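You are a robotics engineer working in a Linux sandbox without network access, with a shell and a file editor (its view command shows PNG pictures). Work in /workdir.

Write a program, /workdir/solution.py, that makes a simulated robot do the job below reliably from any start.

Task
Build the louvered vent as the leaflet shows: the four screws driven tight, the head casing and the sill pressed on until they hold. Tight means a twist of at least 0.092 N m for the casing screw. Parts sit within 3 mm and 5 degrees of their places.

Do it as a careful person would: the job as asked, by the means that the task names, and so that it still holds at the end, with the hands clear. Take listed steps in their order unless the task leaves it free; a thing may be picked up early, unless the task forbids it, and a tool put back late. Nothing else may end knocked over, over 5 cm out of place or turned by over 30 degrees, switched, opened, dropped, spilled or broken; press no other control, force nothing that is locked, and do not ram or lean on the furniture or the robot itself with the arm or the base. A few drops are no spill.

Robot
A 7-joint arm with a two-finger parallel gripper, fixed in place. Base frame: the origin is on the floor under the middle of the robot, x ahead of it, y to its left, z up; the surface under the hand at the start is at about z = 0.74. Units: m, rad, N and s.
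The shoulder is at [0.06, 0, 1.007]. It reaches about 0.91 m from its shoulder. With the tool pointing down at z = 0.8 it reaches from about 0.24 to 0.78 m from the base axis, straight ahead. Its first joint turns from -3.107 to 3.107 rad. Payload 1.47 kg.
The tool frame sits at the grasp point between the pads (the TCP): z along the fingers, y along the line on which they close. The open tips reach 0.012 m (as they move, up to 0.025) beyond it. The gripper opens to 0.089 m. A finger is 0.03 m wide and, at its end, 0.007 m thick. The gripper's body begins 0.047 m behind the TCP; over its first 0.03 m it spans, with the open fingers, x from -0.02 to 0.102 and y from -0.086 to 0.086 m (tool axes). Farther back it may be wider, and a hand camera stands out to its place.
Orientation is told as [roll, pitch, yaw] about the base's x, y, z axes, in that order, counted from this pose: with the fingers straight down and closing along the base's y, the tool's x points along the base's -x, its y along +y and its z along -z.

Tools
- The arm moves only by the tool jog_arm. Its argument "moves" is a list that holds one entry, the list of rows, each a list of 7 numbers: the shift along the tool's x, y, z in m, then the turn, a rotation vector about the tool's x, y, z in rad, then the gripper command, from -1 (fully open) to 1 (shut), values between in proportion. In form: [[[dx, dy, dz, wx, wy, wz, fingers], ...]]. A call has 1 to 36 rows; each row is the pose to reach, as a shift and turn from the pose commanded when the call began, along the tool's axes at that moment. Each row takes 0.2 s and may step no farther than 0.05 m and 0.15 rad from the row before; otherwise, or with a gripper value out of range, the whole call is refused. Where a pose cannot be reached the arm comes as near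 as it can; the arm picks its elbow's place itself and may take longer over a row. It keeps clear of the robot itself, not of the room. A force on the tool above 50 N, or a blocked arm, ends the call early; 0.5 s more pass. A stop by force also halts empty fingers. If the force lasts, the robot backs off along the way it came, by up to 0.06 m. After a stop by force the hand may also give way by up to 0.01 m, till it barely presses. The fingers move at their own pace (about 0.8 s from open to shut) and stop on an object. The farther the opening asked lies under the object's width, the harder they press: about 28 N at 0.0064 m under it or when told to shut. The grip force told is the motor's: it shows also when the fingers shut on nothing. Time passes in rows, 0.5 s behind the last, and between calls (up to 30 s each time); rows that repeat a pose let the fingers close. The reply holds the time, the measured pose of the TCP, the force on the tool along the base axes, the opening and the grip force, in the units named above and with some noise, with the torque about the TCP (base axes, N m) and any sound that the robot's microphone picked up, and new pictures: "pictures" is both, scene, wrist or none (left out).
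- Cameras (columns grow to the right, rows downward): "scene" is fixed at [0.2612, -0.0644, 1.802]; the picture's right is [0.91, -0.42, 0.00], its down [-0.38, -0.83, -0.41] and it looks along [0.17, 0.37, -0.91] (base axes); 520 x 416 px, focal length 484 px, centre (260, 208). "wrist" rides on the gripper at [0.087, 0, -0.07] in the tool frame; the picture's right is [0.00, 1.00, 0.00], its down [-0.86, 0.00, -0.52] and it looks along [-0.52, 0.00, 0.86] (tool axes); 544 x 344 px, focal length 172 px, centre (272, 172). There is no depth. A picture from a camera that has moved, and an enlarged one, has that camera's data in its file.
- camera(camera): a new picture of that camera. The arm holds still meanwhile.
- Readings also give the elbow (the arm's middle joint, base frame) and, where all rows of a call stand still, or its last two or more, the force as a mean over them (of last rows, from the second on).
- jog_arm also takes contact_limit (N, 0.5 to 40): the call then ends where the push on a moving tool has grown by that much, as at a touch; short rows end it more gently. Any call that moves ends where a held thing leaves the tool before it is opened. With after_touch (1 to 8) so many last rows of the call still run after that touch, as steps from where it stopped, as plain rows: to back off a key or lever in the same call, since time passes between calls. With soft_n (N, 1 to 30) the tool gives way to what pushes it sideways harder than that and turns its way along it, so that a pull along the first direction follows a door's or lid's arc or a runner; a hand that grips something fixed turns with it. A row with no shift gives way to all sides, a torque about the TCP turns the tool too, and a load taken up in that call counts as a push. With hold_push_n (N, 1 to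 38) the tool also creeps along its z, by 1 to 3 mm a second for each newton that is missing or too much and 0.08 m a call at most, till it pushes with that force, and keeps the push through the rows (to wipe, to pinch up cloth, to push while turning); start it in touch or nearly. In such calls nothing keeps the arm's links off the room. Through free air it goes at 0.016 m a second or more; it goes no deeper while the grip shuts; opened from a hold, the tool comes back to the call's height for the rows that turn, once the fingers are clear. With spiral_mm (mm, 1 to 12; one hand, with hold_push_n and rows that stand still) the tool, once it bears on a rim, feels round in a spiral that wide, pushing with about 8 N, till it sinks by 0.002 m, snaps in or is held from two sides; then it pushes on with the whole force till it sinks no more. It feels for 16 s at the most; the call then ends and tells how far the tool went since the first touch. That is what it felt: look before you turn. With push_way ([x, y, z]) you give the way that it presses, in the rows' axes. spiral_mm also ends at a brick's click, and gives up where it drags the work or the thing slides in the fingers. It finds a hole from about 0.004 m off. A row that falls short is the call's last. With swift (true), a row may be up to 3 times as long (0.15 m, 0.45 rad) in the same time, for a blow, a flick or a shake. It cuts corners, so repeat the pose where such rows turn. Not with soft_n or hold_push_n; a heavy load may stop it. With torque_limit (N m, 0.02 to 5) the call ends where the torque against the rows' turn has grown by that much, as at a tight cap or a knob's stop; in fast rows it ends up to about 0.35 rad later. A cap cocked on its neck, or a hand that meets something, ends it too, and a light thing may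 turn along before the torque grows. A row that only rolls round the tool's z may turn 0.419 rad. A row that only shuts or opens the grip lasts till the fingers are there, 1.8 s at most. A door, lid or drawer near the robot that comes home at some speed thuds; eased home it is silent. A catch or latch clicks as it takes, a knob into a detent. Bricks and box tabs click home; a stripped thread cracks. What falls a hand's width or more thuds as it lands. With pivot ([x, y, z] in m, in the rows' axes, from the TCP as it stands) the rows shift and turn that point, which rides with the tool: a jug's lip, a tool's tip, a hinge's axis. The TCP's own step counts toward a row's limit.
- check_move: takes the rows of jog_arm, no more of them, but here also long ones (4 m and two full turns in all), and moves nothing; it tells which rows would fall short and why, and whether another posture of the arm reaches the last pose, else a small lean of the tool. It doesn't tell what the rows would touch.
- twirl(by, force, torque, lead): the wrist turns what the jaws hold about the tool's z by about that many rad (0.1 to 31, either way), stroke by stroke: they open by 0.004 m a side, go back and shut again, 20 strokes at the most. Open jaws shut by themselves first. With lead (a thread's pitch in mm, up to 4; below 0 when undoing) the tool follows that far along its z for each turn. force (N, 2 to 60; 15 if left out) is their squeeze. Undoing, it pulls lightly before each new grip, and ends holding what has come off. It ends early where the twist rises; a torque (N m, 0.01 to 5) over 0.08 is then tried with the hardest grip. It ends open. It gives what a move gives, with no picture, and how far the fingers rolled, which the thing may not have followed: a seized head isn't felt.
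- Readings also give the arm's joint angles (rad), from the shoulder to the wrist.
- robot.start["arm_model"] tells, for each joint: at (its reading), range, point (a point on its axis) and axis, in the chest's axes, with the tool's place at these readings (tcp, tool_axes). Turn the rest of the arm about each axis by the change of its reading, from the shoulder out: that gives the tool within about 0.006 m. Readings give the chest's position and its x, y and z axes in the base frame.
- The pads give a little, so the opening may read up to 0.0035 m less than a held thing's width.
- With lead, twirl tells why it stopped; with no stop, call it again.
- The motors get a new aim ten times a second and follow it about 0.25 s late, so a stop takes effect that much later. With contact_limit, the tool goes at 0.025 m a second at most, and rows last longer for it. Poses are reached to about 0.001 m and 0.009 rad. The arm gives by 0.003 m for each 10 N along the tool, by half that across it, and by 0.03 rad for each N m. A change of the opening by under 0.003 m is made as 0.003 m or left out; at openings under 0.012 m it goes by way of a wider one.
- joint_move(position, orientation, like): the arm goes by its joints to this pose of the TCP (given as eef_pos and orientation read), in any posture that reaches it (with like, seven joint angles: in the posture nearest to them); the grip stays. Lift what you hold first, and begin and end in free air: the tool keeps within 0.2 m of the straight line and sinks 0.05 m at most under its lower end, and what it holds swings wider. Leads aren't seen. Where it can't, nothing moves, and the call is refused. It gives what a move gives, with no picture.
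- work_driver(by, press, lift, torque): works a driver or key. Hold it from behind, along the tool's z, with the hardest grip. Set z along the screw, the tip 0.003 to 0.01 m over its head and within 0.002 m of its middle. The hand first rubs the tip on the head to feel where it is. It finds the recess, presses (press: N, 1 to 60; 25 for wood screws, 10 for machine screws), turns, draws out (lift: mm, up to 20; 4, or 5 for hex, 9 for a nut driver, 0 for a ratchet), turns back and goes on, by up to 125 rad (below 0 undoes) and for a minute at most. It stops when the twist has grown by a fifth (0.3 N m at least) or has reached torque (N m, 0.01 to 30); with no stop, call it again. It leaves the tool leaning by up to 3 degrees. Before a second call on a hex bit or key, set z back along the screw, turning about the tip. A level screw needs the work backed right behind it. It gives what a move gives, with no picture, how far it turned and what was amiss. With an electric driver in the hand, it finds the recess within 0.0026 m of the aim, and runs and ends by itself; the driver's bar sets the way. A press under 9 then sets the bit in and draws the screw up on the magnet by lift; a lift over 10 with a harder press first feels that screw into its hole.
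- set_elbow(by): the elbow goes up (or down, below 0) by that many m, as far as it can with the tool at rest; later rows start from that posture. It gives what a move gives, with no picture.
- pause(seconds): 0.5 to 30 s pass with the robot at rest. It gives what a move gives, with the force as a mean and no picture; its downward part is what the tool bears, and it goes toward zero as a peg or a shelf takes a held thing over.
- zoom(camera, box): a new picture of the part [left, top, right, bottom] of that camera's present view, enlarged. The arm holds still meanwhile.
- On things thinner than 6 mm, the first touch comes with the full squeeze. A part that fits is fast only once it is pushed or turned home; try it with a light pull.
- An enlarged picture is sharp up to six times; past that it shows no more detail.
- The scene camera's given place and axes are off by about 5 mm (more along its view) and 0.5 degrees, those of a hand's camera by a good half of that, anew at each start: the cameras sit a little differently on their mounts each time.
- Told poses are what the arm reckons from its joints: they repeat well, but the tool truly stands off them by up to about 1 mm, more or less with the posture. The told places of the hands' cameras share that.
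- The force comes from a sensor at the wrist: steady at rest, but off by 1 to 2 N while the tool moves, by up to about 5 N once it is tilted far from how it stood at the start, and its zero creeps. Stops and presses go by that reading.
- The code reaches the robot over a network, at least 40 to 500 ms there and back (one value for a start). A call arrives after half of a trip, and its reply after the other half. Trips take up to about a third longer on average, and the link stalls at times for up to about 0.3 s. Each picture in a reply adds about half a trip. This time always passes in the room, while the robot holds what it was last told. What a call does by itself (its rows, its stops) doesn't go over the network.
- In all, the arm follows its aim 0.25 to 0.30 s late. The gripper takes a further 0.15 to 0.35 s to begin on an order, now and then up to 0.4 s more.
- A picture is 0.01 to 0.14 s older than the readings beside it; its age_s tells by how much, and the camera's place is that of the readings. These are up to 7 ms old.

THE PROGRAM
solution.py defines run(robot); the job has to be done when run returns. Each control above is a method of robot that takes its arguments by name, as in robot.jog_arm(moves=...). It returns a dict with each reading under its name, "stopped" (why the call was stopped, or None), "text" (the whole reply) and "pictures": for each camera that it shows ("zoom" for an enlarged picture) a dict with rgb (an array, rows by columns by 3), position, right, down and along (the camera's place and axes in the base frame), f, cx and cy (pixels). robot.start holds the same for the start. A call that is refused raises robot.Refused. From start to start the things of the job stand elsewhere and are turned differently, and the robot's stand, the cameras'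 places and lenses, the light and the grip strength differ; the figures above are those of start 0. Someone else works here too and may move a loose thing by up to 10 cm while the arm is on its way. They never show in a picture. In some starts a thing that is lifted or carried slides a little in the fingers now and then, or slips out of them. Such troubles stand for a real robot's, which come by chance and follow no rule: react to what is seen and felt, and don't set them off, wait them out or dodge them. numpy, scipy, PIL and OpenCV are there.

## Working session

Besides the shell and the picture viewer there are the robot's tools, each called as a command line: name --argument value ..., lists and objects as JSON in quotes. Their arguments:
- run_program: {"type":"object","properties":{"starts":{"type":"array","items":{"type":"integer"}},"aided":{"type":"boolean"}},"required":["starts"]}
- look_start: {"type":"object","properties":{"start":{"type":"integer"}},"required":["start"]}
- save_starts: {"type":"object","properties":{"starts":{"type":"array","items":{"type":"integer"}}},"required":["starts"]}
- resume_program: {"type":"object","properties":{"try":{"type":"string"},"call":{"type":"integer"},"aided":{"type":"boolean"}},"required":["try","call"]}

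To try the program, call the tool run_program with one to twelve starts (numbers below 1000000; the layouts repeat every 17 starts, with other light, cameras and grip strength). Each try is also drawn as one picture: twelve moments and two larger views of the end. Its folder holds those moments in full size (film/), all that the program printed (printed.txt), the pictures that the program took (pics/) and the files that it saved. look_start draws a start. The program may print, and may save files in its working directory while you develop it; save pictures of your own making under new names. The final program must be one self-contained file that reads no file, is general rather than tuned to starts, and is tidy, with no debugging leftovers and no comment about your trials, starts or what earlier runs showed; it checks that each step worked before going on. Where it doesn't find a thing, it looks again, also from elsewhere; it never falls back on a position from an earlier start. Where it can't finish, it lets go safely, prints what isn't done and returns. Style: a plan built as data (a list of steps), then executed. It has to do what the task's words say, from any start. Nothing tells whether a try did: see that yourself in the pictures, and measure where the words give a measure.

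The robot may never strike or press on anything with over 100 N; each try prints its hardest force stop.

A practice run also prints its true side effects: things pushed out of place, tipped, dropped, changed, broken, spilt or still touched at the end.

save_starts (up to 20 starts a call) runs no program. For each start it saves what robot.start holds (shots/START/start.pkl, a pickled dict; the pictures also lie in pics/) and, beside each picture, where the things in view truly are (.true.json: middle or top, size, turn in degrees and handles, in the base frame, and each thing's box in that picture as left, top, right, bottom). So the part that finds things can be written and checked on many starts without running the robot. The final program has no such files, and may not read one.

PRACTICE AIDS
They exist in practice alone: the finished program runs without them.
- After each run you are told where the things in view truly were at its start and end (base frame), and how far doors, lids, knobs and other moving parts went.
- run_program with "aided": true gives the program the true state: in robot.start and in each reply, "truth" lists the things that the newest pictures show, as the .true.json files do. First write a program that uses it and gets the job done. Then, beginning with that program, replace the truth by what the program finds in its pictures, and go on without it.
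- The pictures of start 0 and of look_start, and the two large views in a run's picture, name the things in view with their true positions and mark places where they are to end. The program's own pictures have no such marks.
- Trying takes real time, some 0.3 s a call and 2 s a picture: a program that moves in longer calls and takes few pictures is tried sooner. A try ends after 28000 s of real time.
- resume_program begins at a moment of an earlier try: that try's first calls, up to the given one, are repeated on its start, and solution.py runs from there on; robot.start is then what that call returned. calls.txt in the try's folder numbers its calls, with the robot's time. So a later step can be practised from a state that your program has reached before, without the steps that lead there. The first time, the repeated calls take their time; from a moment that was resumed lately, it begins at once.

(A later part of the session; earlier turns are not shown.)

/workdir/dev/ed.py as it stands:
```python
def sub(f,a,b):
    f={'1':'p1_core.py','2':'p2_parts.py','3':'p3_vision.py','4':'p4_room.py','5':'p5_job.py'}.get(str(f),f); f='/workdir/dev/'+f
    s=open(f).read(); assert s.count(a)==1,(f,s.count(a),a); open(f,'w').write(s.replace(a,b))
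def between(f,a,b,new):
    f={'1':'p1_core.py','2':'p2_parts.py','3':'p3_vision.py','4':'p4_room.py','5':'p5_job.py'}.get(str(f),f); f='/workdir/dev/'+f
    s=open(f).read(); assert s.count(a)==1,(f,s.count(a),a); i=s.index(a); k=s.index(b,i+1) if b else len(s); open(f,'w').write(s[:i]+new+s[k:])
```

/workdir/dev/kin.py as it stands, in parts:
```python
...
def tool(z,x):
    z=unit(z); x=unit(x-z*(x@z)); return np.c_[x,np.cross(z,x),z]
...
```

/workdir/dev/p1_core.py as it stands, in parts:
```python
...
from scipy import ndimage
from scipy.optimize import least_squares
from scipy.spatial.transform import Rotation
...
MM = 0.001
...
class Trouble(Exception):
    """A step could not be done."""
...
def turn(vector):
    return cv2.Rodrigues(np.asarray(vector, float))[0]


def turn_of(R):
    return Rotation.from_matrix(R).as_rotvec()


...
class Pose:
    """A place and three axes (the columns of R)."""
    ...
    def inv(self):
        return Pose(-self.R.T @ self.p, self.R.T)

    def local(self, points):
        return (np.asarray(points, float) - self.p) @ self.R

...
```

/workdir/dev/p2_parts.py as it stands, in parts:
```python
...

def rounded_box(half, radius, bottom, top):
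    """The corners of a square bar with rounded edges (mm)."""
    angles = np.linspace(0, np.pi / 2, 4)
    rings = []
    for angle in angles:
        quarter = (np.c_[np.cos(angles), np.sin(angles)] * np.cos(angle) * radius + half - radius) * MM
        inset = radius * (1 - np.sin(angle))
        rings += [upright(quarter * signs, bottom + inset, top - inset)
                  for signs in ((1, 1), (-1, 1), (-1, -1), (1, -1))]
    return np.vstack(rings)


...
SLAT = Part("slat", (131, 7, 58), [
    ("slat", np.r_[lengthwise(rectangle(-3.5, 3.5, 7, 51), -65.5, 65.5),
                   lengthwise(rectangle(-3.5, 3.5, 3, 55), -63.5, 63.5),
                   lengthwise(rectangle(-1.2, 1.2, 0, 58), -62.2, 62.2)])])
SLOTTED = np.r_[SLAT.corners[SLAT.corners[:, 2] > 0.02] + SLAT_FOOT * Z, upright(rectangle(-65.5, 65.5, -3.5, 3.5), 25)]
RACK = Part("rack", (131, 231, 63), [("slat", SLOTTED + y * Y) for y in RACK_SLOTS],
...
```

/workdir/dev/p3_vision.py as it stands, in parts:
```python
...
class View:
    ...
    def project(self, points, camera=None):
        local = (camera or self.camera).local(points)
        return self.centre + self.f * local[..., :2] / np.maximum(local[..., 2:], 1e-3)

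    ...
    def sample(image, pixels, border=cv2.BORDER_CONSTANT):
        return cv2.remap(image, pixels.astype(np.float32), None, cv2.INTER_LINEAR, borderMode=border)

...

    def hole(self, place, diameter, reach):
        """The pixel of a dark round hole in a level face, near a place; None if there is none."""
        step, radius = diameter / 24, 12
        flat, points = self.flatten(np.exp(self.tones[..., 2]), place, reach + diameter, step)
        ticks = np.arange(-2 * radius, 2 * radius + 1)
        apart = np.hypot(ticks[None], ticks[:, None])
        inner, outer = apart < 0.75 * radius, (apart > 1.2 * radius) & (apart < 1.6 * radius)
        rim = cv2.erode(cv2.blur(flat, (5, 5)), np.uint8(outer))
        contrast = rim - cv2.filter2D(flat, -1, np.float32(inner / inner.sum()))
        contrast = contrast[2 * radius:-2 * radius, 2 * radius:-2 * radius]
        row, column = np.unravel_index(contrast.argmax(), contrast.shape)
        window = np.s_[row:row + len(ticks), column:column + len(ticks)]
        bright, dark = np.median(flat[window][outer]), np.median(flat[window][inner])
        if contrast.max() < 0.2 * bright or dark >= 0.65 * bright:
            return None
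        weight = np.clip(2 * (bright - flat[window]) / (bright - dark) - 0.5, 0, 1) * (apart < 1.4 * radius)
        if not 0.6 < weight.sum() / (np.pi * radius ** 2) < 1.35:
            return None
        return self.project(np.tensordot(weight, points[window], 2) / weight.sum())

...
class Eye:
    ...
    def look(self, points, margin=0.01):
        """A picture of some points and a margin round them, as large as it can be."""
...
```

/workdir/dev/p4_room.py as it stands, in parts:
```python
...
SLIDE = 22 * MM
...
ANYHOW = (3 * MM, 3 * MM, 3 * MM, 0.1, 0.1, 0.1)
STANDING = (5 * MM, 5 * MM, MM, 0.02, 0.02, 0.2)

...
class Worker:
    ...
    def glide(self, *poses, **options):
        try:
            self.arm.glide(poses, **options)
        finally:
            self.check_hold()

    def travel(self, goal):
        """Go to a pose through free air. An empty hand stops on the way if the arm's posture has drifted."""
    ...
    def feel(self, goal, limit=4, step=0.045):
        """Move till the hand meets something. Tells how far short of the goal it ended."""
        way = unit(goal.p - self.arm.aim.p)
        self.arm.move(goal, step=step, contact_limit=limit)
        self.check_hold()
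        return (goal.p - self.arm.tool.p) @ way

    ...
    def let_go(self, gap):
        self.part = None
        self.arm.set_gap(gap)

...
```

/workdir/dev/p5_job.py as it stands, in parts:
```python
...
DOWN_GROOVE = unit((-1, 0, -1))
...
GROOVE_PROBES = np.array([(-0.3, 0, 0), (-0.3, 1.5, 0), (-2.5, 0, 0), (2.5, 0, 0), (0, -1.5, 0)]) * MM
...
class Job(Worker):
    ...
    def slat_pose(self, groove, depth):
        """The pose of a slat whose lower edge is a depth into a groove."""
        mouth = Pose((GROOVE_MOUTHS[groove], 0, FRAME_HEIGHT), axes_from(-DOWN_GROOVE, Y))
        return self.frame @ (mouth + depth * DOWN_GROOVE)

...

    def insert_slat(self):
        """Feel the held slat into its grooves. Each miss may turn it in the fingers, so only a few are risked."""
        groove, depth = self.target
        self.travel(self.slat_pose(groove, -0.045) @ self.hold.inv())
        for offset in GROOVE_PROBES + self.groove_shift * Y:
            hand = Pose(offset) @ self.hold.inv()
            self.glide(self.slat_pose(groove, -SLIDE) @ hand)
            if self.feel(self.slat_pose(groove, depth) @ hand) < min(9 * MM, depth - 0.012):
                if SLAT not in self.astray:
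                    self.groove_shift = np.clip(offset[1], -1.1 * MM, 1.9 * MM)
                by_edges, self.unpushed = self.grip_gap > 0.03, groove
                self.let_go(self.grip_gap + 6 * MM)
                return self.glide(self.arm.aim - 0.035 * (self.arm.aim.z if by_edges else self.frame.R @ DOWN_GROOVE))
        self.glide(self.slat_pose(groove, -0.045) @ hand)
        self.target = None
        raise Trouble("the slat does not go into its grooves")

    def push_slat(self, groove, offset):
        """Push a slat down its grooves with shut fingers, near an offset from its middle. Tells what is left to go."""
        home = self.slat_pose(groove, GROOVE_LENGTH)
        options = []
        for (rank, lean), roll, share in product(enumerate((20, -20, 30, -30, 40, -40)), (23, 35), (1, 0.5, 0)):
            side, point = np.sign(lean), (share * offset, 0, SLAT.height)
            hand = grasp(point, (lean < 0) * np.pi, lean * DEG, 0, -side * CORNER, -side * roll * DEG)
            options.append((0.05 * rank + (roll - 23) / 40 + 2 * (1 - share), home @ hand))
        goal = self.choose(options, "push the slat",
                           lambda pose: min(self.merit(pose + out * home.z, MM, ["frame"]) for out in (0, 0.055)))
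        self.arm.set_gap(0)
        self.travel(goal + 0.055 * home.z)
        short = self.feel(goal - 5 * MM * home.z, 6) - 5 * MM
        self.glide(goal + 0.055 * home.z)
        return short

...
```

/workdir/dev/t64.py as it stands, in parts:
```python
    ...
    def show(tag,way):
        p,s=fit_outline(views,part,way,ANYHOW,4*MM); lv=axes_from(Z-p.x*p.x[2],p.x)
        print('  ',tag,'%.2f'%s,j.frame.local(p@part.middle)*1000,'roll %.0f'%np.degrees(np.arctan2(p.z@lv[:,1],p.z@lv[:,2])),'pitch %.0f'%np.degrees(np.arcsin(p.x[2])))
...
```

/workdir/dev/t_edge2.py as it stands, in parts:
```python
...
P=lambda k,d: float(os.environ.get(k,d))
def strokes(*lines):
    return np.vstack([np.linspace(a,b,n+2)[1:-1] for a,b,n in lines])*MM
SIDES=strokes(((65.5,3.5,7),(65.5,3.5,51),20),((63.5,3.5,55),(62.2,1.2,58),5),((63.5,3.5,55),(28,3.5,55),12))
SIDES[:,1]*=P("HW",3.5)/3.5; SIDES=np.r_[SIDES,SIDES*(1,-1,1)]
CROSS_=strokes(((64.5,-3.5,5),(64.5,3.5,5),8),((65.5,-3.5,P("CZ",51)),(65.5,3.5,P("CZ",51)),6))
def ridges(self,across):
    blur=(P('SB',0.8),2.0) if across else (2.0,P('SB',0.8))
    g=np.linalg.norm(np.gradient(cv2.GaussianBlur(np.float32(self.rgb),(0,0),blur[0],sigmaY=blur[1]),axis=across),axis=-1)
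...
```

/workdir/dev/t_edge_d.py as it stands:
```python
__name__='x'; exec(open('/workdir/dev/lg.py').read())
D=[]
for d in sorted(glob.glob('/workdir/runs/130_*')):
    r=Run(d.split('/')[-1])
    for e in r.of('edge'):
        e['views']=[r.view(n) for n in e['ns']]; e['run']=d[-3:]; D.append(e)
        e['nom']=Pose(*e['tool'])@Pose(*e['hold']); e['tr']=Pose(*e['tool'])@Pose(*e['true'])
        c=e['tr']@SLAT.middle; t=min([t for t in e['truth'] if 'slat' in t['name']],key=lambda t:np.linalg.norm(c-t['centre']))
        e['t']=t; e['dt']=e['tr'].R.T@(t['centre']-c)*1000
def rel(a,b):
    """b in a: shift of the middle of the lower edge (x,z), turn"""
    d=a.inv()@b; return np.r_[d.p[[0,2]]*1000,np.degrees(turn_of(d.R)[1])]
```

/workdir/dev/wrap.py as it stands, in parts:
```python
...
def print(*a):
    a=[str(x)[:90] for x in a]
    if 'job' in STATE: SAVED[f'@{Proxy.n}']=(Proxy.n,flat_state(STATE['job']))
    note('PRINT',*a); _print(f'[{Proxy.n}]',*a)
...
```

```bash
cd /workdir/dev; cat > e_.py <<'EOF'
exec(open('ed.py').read())
sub(1,'from scipy.optimize import least_squares','from scipy.optimize import differential_evolution, least_squares')
sub(2,'''def rounded_box(''','''def strokes(*lines):
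    """Points on some (start, end, count) lines (mm), and their mirror images in y."""
    points = np.vstack([np.linspace(start, end, count + 2)[1:-1] for start, end, count in lines]) * MM
    return np.r_[points, points * (1, -1, 1)]


def rounded_box(''')
sub(2,'''SLOTTED = ''','''# The edges of a slat that is seen from beyond its end: those that run up the picture, and those that run across it.
SLAT_EDGES = (strokes(((65.5, 3.54, 7), (65.5, 3.54, 51), 20), ((63.5, 3.54, 55), (62.2, 1.2, 58), 5),
                      ((63.5, 3.54, 55), (28, 3.54, 55), 12)),
              strokes(((64.5, 0, 5), (64.5, 3.5, 5), 4), ((65.5, 0, 51), (65.5, 3.5, 51), 3)))
SLOTTED = ''')
sub(3,'''    def hole(self, place, diameter, reach):''','''    def _ridges(self, axis):
        """How clearly the colour changes along an axis of the picture, from 0 to 1 beside the changes near by."""
        blurred = cv2.GaussianBlur(np.float32(self.rgb), (0, 0), (2, 0.8)[axis], sigmaY=(0.8, 2)[axis])
        change = np.linalg.norm(np.gradient(blurred, axis=axis), axis=-1)
        return change / (cv2.dilate(change, np.ones(((7, 1), (1, 7))[axis])) + 2)

    def edge_on(self, edges, pose, play):
        """How a board that shows edge-on is shifted and turned in its plane, and how clearly its edges show."""
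        ridges = self._ridges(1), self._ridges(0)

        def clarity(changes):
            turns = Rotation.from_rotvec(changes[:, 3:]).as_matrix().transpose(0, 2, 1)
            return np.hstack([self.sample(ridge, self.project(pose @ (points @ turns + changes[:, None, :3])))
                              for ridge, points in zip(ridges, edges)]).mean(1)

        best = differential_evolution(lambda amounts: 0.01 * (amounts ** 2).sum(0) - clarity(amounts.T * play),
                                      [(-2, 2)] * 6, strategy="randtobest1bin", maxiter=150, popsize=60, tol=0.002,
                                      recombination=0.9, seed=0, polish=False, updating="deferred", vectorized=True)
        change = best.x * play
        return Pose(change[:3] * (1, 0, 1), turn(change[4] * Y)), clarity(change[None])[0]

    def hole(self, place, diameter, reach):''')
between(5,'    def insert_slat(self):','    def push_slat(','''    def sight_slat(self):
        """Learn how the held slat has slid or turned in the fingers, if the camera stands beyond one of its ends."""
        pose = self.arm.tool @ self.hold
        along, aside, above = pose.local(self.arm.tool @ self.eye.mount.p)
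        if abs(along) > 0.09 and abs(aside) < 0.01 and above > 0.07:
            end = SLAT.flips[int(along < 0)]
            view = self.eye.look([*(pose @ end @ SLAT_EDGES[0]), *(pose @ end @ (SLAT_EDGES[1] - SLIDE * Z))], 9 * MM)
            pinch = Pose(0.045 * Z)
            slid = end @ pinch - 5 * MM * Z
            change, clarity = view.edge_on([pinch.local(edge) for edge in SLAT_EDGES], pose @ slid, IN_FINGERS)
            note("   SIGHT", (slid @ change @ pinch.inv() @ end.inv()).p * 1000, np.degrees(turn_of(change.R)), f"{clarity:.2f}", view.f)
            if clarity > 0.62:
                self.hold = self.hold @ slid @ change @ pinch.inv() @ end.inv()

    def insert_slat(self):
        """Feel the held slat into its grooves. Each miss may turn it in the fingers, so only a few are risked."""
        groove, depth = self.target
        outside = self.slat_pose(groove, -0.045)
        ready = outside @ self.hold.inv()
        self.travel(ready)
        for offset in GROOVE_PROBES + self.groove_shift * Y:
            self.sight_slat()
            hand, slid = Pose(offset) @ self.hold.inv(), -outside.local((ready @ self.hold).p)[2]
            self.glide(self.slat_pose(groove, -SLIDE) @ hand)
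            if self.feel(self.slat_pose(groove, depth + slid) @ hand) < min(9 * MM, depth - 0.012):
                if SLAT not in self.astray:
                    self.groove_shift = np.clip(offset[1], -1.1 * MM, 1.9 * MM)
                by_edges, self.unpushed = self.grip_gap > 0.03, groove
                self.let_go(self.grip_gap + 6 * MM)
                return self.glide(self.arm.aim - 0.035 * (self.arm.aim.z if by_edges else self.frame.R @ DOWN_GROOVE))
            self.glide(self.slat_pose(groove, -SLIDE) @ hand, ready)
        self.target = None
        raise Trouble("the slat does not go into its grooves")

''')
sub(4,'''STANDING = (5 * MM''','''IN_FINGERS = (4 * MM, MM, 12 * MM, 0.02, 0.12, 0.015)
STANDING = (5 * MM''')
EOF
cat ed.py; python3 e_.py; grep -n "def push_slat" -B4 p5_job.py; cat > t_edge3.py <<'EOF'
exec(open('t_edge_d.py').read())
def note(*a): pass
class A: pass
E=[]
for e in D:
    j=A(); j.arm=A(); j.eye=A(); j.arm.tool=Pose(*e['tool']); j.hold=Pose(*e['hold']); v=e['views'][0]
    j.eye.mount=j.arm.tool.inv()@v.camera; j.eye.look=lambda *a:v
    Job.sight_slat(j); p=j.arm.tool@j.hold
    E.append(np.r_[rel(e['tr'],p),p.R.T@(e['t']['centre']-p@SLAT.middle)*1000])
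E=np.array(E); np.set_printoptions(precision=2); print('median',np.median(E,0),'std',E.std(0),'max',abs(E).max(0))
EOF
python3 t_edge3.py; grep -v "   fit \|search" ../runs/130_start205/log.txt | sed -n '/== slat 7/,$p' | cut -c1-200 | head -60
```

```text
def sub(f,a,b):
    f={'1':'p1_core.py','2':'p2_parts.py','3':'p3_vision.py','4':'p4_room.py','5':'p5_job.py'}.get(str(f),f); f='/workdir/dev/'+f
    s=open(f).read(); assert s.count(a)==1,(f,s.count(a),a); open(f,'w').write(s.replace(a,b))
def between(f,a,b,new):
    f={'1':'p1_core.py','2':'p2_parts.py','3':'p3_vision.py','4':'p4_room.py','5':'p5_job.py'}.get(str(f),f); f='/workdir/dev/'+f
    s=open(f).read(); assert s.count(a)==1,(f,s.count(a),a); i=s.index(a); k=s.index(b,i+1) if b else len(s); open(f,'w').write(s[:i]+new+s[k:])
602-            self.glide(self.slat_pose(groove, -SLIDE) @ hand, ready)
603-        self.target = None
604-        raise Trouble("the slat does not go into its grooves")
605-
606:    def push_slat(self, groove, offset):
median [ 0.23 -0.27 -0.32  0.08  0.05  0.09] std [0.83 2.48 0.69 0.61 0.67 1.29] max [2.21 8.06 1.7  1.87 1.79 3.48]
[173] == slat 7 t 310.8
[177]    feel short -0.6 tcp [-290.  -120.    78.6] q [ 1.7  0.5 -0.3  1.9  0.7  0.6  1.6]
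[178]    shut slat True 7.2 tool z [-37.  -0. -93.]
[179]     jog_arm {} stop: stopped in row 2: the held thing left the tool; the commanded pose is now the measured one [] F [0.0, -0.1, -0.1] M [0.0, 0.0, -0.02] gap 0.0 z 0.9013
[179]    FOLLOW stopped in row 2: the held thing left the tool; the commanded pose is now the measured one q [169.  32. -30. 191.  60.  78. 180.] want [142.  31.   0. 192.  47.  73. 188.] off (np.floa
[180] PRINT slat 7: the slat slipped out of the fingers
[193]    UNWIND [ 0.5 -0.   1.   2.2  0.1  0.6 -0.1] [ 1.1 -0.   0.4  2.2  0.   0.6 -0. ] took 2.1000000000000227
[195]    FITS ['0.89 0.8']
[195]    SURVEY slat 0.6186944372550872 0.8879986409327748 [-291.4 -134.    47.8] [[-1.  -0.  -0. ]
 [ 0.  -0.8 -0.5]
 [-0.  -0.5  0.8]]
[195]    GRIP 0.25 0.026000000000000002 [ 0.   0.2 -1. ] [ 0.  -4.4 58.2] (0, 0.024)
[198]    feel short 0.2 tcp [-294.2 -152.    84.4] q [ 1.2  0.4  0.4  2.  -0.5  0.6 -0.4]
[199]    closed to 10.0
[200]    shut slat False 25.6 tool z [ -3.  25. -97.]
[201] PRINT slat 7: the fingers missed the slat
[205]    UNWIND [ 0.2  0.1  0.7  2.3  1.2  1.  -2.3] [ 0.9  0.1  0.   2.3  1.3  1.1 -2.3] took 1.599999999999966
[215]    UNWIND [ 0.6 -0.1  0.9  2.2  0.2  0.6 -0.1] [ 1.4 -0.1  0.1  2.3  0.   0.6 -0. ] took 1.8000000000000114
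[217]    FITS ['0.87 0.8']
[217]    SURVEY slat 0.5799206873503079 0.8718428918320786 [-292.4 -134.6   47.7] [[-1.  -0.  -0. ]
 [ 0.  -0.8 -0.6]
 [-0.  -0.6  0.8]]
[217]    GRIP 0.25 0.026000000000000002 [ 0.   0.2 -1. ] [ 0.   4.4 58.2] (0, 0.024)
[220]    feel short -0.0 tcp [-289.8 -150.9   80.4] q [ 1.7  0.4 -0.1  2.  -0.2  0.6  2.6]
[221]    closed to 15.2
[222]    shut slat False 25.6 tool z [  1.  24. -97.]
[223] PRINT slat 7: the fingers missed the slat
[235]    UNWIND [ 0.7 -0.1  0.9  2.3  0.1  0.6 -0.1] [ 1.4 -0.1  0.1  2.3  0.   0.6  0. ] took 1.7999999999999545
[237]    FITS ['0.92 0.8']
[237]    SURVEY slat 0.5743174539453659 0.9179549499811143 [-293.1 -135.    47.9] [[ 1.   0.  -0. ]
 [-0.   0.8 -0.6]
 [ 0.   0.6  0.8]]
[237]    DRAG [ -0.9 -16.5  25. ] 1.0
[240]     jog_arm {'contact_limit': 2} stop: stopped in row 12: touch [] F [0.9, 1.0, 0.8] M [-0.05, 0.01, 0.03] gap 0.0 z 0.8067
[240]    feel short 7.9 tcp [-292.6 -113.9   67. ] q [ 1.5  1.  -0.1  1.   0.4  1.6  2.1]
[241]     jog_arm {'hold_push_n': 4} stop:  [] F [0.9, 1.0, 1.2] M [-0.03, 0.03, 0.01] gap 0.0 z 0.8306
[255]    UNWIND [ 0.6 -0.2  0.9  2.3  0.3  0.6 -0.2] [ 1.5 -0.1  0.1  2.3  0.   0.5 -0. ] took 1.8999999999999773
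[257]    FITS ['1.00 -0.0']
[257]    SURVEY slat 1.0730469332077246 0.9988113626142268 [-299.1 -115.3   30.1] [[ 1.  0.  0.]
 [-0. -0.  1.]
 [ 0. -1. -0.]]
[257]    DRAG [-85.    0.1  -0.6] 0.6159786865337432
[260]     jog_arm {'contact_limit': 2} stop: stopped in row 13: touch [] F [0.1, -0.7, 1.0] M [0.04, 0.03, 0.01] gap 0.0 z 0.7977
[260]    feel short 4.3 tcp [-279.1 -114.4   58. ] q [ 1.4  0.6  0.1  1.7 -0.   0.9 -0.9]
[261]     jog_arm {'hold_push_n': 4} stop:  [] F [1.5, -1.9, 3.9] M [0.01, -0.03, -0.01] gap 0.0 z 0.7975
[270]    UNWIND [ 1.9  1.1  0.7  0.9 -1.5  2.   2.1] [ 1.9  1.1  0.7  0.9 -1.5  2.   2.1] took 0.0
[274]    UNWIND [ 0.4  0.8  1.6  1.9 -1.1  1.   0.7] [ 1.6  0.2  0.   2.  -0.   0.6  0. ] took 2.7000000000000455
[276]    FITS ['1.00 -0.0']
[276]    SURVEY slat 1.1143934769010597 0.9985013687096926 [-300.4 -114.9   30. ] [[ 1. -0. -0.]
 [ 0. -0.  1.]
 [-0. -1. -0.]]
[287]    UNWIND [ 0.4 -0.   1.1  2.2  0.   0.6 -0. ] [ 0.7 -0.   0.8  2.2  0.   0.6 -0. ] took 2.1000000000000227
[289]    FITS ['1.00 -0.0']
[289]    SURVEY slat 1.0966820710106677 0.9985683222994831 [-301.  -114.7   30.2] [[ 1.  0.  0.]
 [ 0. -0.  1.]
 [ 0. -1. -0.]]
[289]    DRAG [-85.   -0.   -0.6] 0.6501819968931407
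[293]    UNWIND [ 0.9  0.6  0.7  1.6 -0.4  1.1 -0.6] [ 1.4  0.5  0.   1.6 -0.   1.1 -0.9] took 1.6000000000000227
[295]     jog_arm {'contact_limit': 2} stop: stopped in row 13: touch [] F [0.1, -0.6, 1.0] M [0.01, 0.03, 0.01] gap 0.0 z 0.7973
[295]    feel short 3.7 tcp [-281.7 -114.1   57.6] q [ 1.4  0.6  0.1  1.7 -0.   0.8 -0.9]
```

```bash
cd /workdir/dev; python3 mk.py; wc -l /workdir/solution.py; python3 -m py_compile /workdir/solution.py && echo ok; cat mk.py; grep -n "SIGHT" p*.py | head
```

```text
2750 /workdir/solution.py
ok
"""mk.py [final] | [stop=STEP] [from=RUNDIR:STEP]"""
import sys,pickle,glob
src=''.join(open(f).read() for f in sorted(glob.glob('/workdir/dev/p[0-9]_*.py')))
a=dict((x.split('=',1)+[''])[:2] for x in sys.argv[1:])
if 'final' in a:
    import re; src=re.sub(r'(?m)^ *(note\(|LOG\.append\().*\n','',src)
else:
    src+=open('/workdir/dev/wrap.py').read()
    res=None
    if 'from' in a:
        d,what,*stp=a['from'].split(':'); d=glob.glob(f'/workdir/runs/{d}*')[0]
        n,state=pickle.load(open(d+'/log.pkl','rb'))[1][what]; res=pickle.dumps(((stp or [what])[0],n,state)); print('resume',d,'call',n)
    src+=f'STOP={a.get("stop")!r}\nRESUME={res!r}\n'
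    if 'extra' in a: src+=open(a['extra']).read()
open('/workdir/solution.py','w').write(src); compile(src,'s','exec')
p5_job.py:582:            note("   SIGHT", (slid @ change @ pinch.inv() @ end.inv()).p * 1000, np.degrees(turn_of(change.R)), f"{clarity:.2f}", view.f)
```

```bash
cd /workdir/dev; grep -n "def " p5_job.py; sed -n '/def sight_slat/,/def push_slat/p' p5_job.py
```

```text
33:def usual_grips():
40:def odd_grips():
56:    def __init__(self, robot):
68:    def find_frame(self):
86:    def sight_holes(self, reach):
96:    def settle_frame(self):
105:    def find_driver(self):
123:    def place_stand(self, view):
137:    def calibrate(self):
148:    def relocate_frame(self):
160:    def find_rack(self):
181:    def sight(self, part, spot, count):
188:    def spots_for(self, part):
203:    def fit_screw(self, view, guess, lying, share):
211:    def find_at(self, part, spot):
225:    def find(self, part):
233:    def approach(self, part, pose, grip, gap):
246:    def best_seat(self, part, hold, places):
252:    def bar_grip(self, part, pose, places):
254:        def merit(option):
266:    def find_bar(self, part, places):
283:    def ground_in_front(self, part, pose, u=0):
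290:    def fetch_bar(self, part, pose):
304:        def bed_for(grip):
307:        def merit(grip):
334:    def take_bar(self, part, places):
345:    def slide_bar(self, part, pose, places):
356:        def merit(shift):
373:    def stays_up(self, part, pose):
377:    def drag_bar(self, part, pose):
383:        def freedom(shift):
392:    def pinch_bar(self, part, pose, grip, gap):
403:    def onto_pegs(self, goal):
418:    def seat(self, places):
441:    def slot_pose(self, slot):
444:    def slat_pose(self, groove, depth):
449:    def room_to_insert(self, grip, groove, depth):
457:    def target_for(self, grip):
462:    def grip_slat(self, pose, grip):
472:    def take_slat(self):
476:        def merit(option):
495:    def retrieve_slat(self):
516:    def take_stray_slat(self, found):
518:        def merit(option):
542:    def drag_slat(self, pose):
546:        def freedom(shift):
554:    def lay_slat_aside(self):
572:    def sight_slat(self):
586:    def insert_slat(self):
606:    def push_slat(self, groove, offset):
622:    def fit_slat(self):
649:    def upside_down(self):
655:    def turn_over(self):
661:        def push_for(bed):
664:        def merit(option):
686:    def fit_casing(self, v):
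696:    def check_casing(self, v):
710:    def screw_grip(pose):
714:    def pinch_screw(self, pose, grip, gap, leeway, skew=0.0):
730:    def head_merit(self, pose, gap=0.02):
733:    def any_screw_grip(self, pose):
745:    def take_screw(self):
767:    def clear_round(self, spot):
775:    def topple_screw(self, spot):
777:        def stroke(bed):
780:        def merit(bed):
793:    def room_to_lie(self, pose):
800:    def bed_for_screw(self, held, hold, gap):
802:        def merit(pose):
814:    def shift_screw(self, pose, grip, gap, skew):
830:    def sweeps(self, pose):
856:    def sweep_screw(self, pose):
859:        def prospect(moved):
865:        def merit(option):
884:    def insert_screw(self, screw):
888:        def tool_for(upright):
891:        def merit(upright):
912:    def stand_screw(self, screw):
930:    def take_driver(self):
953:    def hover_driver(self, points, yaws, skip):
955:        def merit(yaw):
964:    def measure_bit(self, pose):
977:    def run_driver(self):
990:    def free_bit(self):
1011:    def drive_screw(self, screw):
1036:    def lower_driver(self, goal):
1050:    def return_driver(self):
1063:    def fit_end(self, part, u, yaws):
1092:    def stand_clear(self):
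1095:    def put_back(self):
1104:    def recover(self):
1114:    def give_up(self):
1148:def carry_out(job, step):
1163:def run(robot):
    def sight_slat(self):
        """Learn how the held slat has slid or turned in the fingers, if the camera stands beyond one of its ends."""
        pose = self.arm.tool @ self.hold
        along, aside, above = pose.local(self.arm.tool @ self.eye.mount.p)
        if abs(along) > 0.09 and abs(aside) < 0.01 and above > 0.07:
            end = SLAT.flips[int(along < 0)]
            view = self.eye.look([*(pose @ end @ SLAT_EDGES[0]), *(pose @ end @ (SLAT_EDGES[1] - SLIDE * Z))], 9 * MM)
            pinch = Pose(0.045 * Z)
            slid = end @ pinch - 5 * MM * Z
            change, clarity = view.edge_on([pinch.local(edge) for edge in SLAT_EDGES], pose @ slid, IN_FINGERS)
            note("   SIGHT", (slid @ change @ pinch.inv() @ end.inv()).p * 1000, np.degrees(turn_of(change.R)), f"{clarity:.2f}", view.f)
            if clarity > 0.62:
                self.hold = self.hold @ slid @ change @ pinch.inv() @ end.inv()

    def insert_slat(self):
        """Feel the held slat into its grooves. Each miss may turn it in the fingers, so only a few are risked."""
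        groove, depth = self.target
        outside = self.slat_pose(groove, -0.045)
        ready = outside @ self.hold.inv()
        self.travel(ready)
        for offset in GROOVE_PROBES + self.groove_shift * Y:
            self.sight_slat()
            hand, slid = Pose(offset) @ self.hold.inv(), -outside.local((ready @ self.hold).p)[2]
            self.glide(self.slat_pose(groove, -SLIDE) @ hand)
            if self.feel(self.slat_pose(groove, depth + slid) @ hand) < min(9 * MM, depth - 0.012):
                if SLAT not in self.astray:
                    self.groove_shift = np.clip(offset[1], -1.1 * MM, 1.9 * MM)
                by_edges, self.unpushed = self.grip_gap > 0.03, groove
                self.let_go(self.grip_gap + 6 * MM)
                return self.glide(self.arm.aim - 0.035 * (self.arm.aim.z if by_edges else self.frame.R @ DOWN_GROOVE))
            self.glide(self.slat_pose(groove, -SLIDE) @ hand, ready)
        self.target = None
        raise Trouble("the slat does not go into its grooves")

    def push_slat(self, groove, offset):
```

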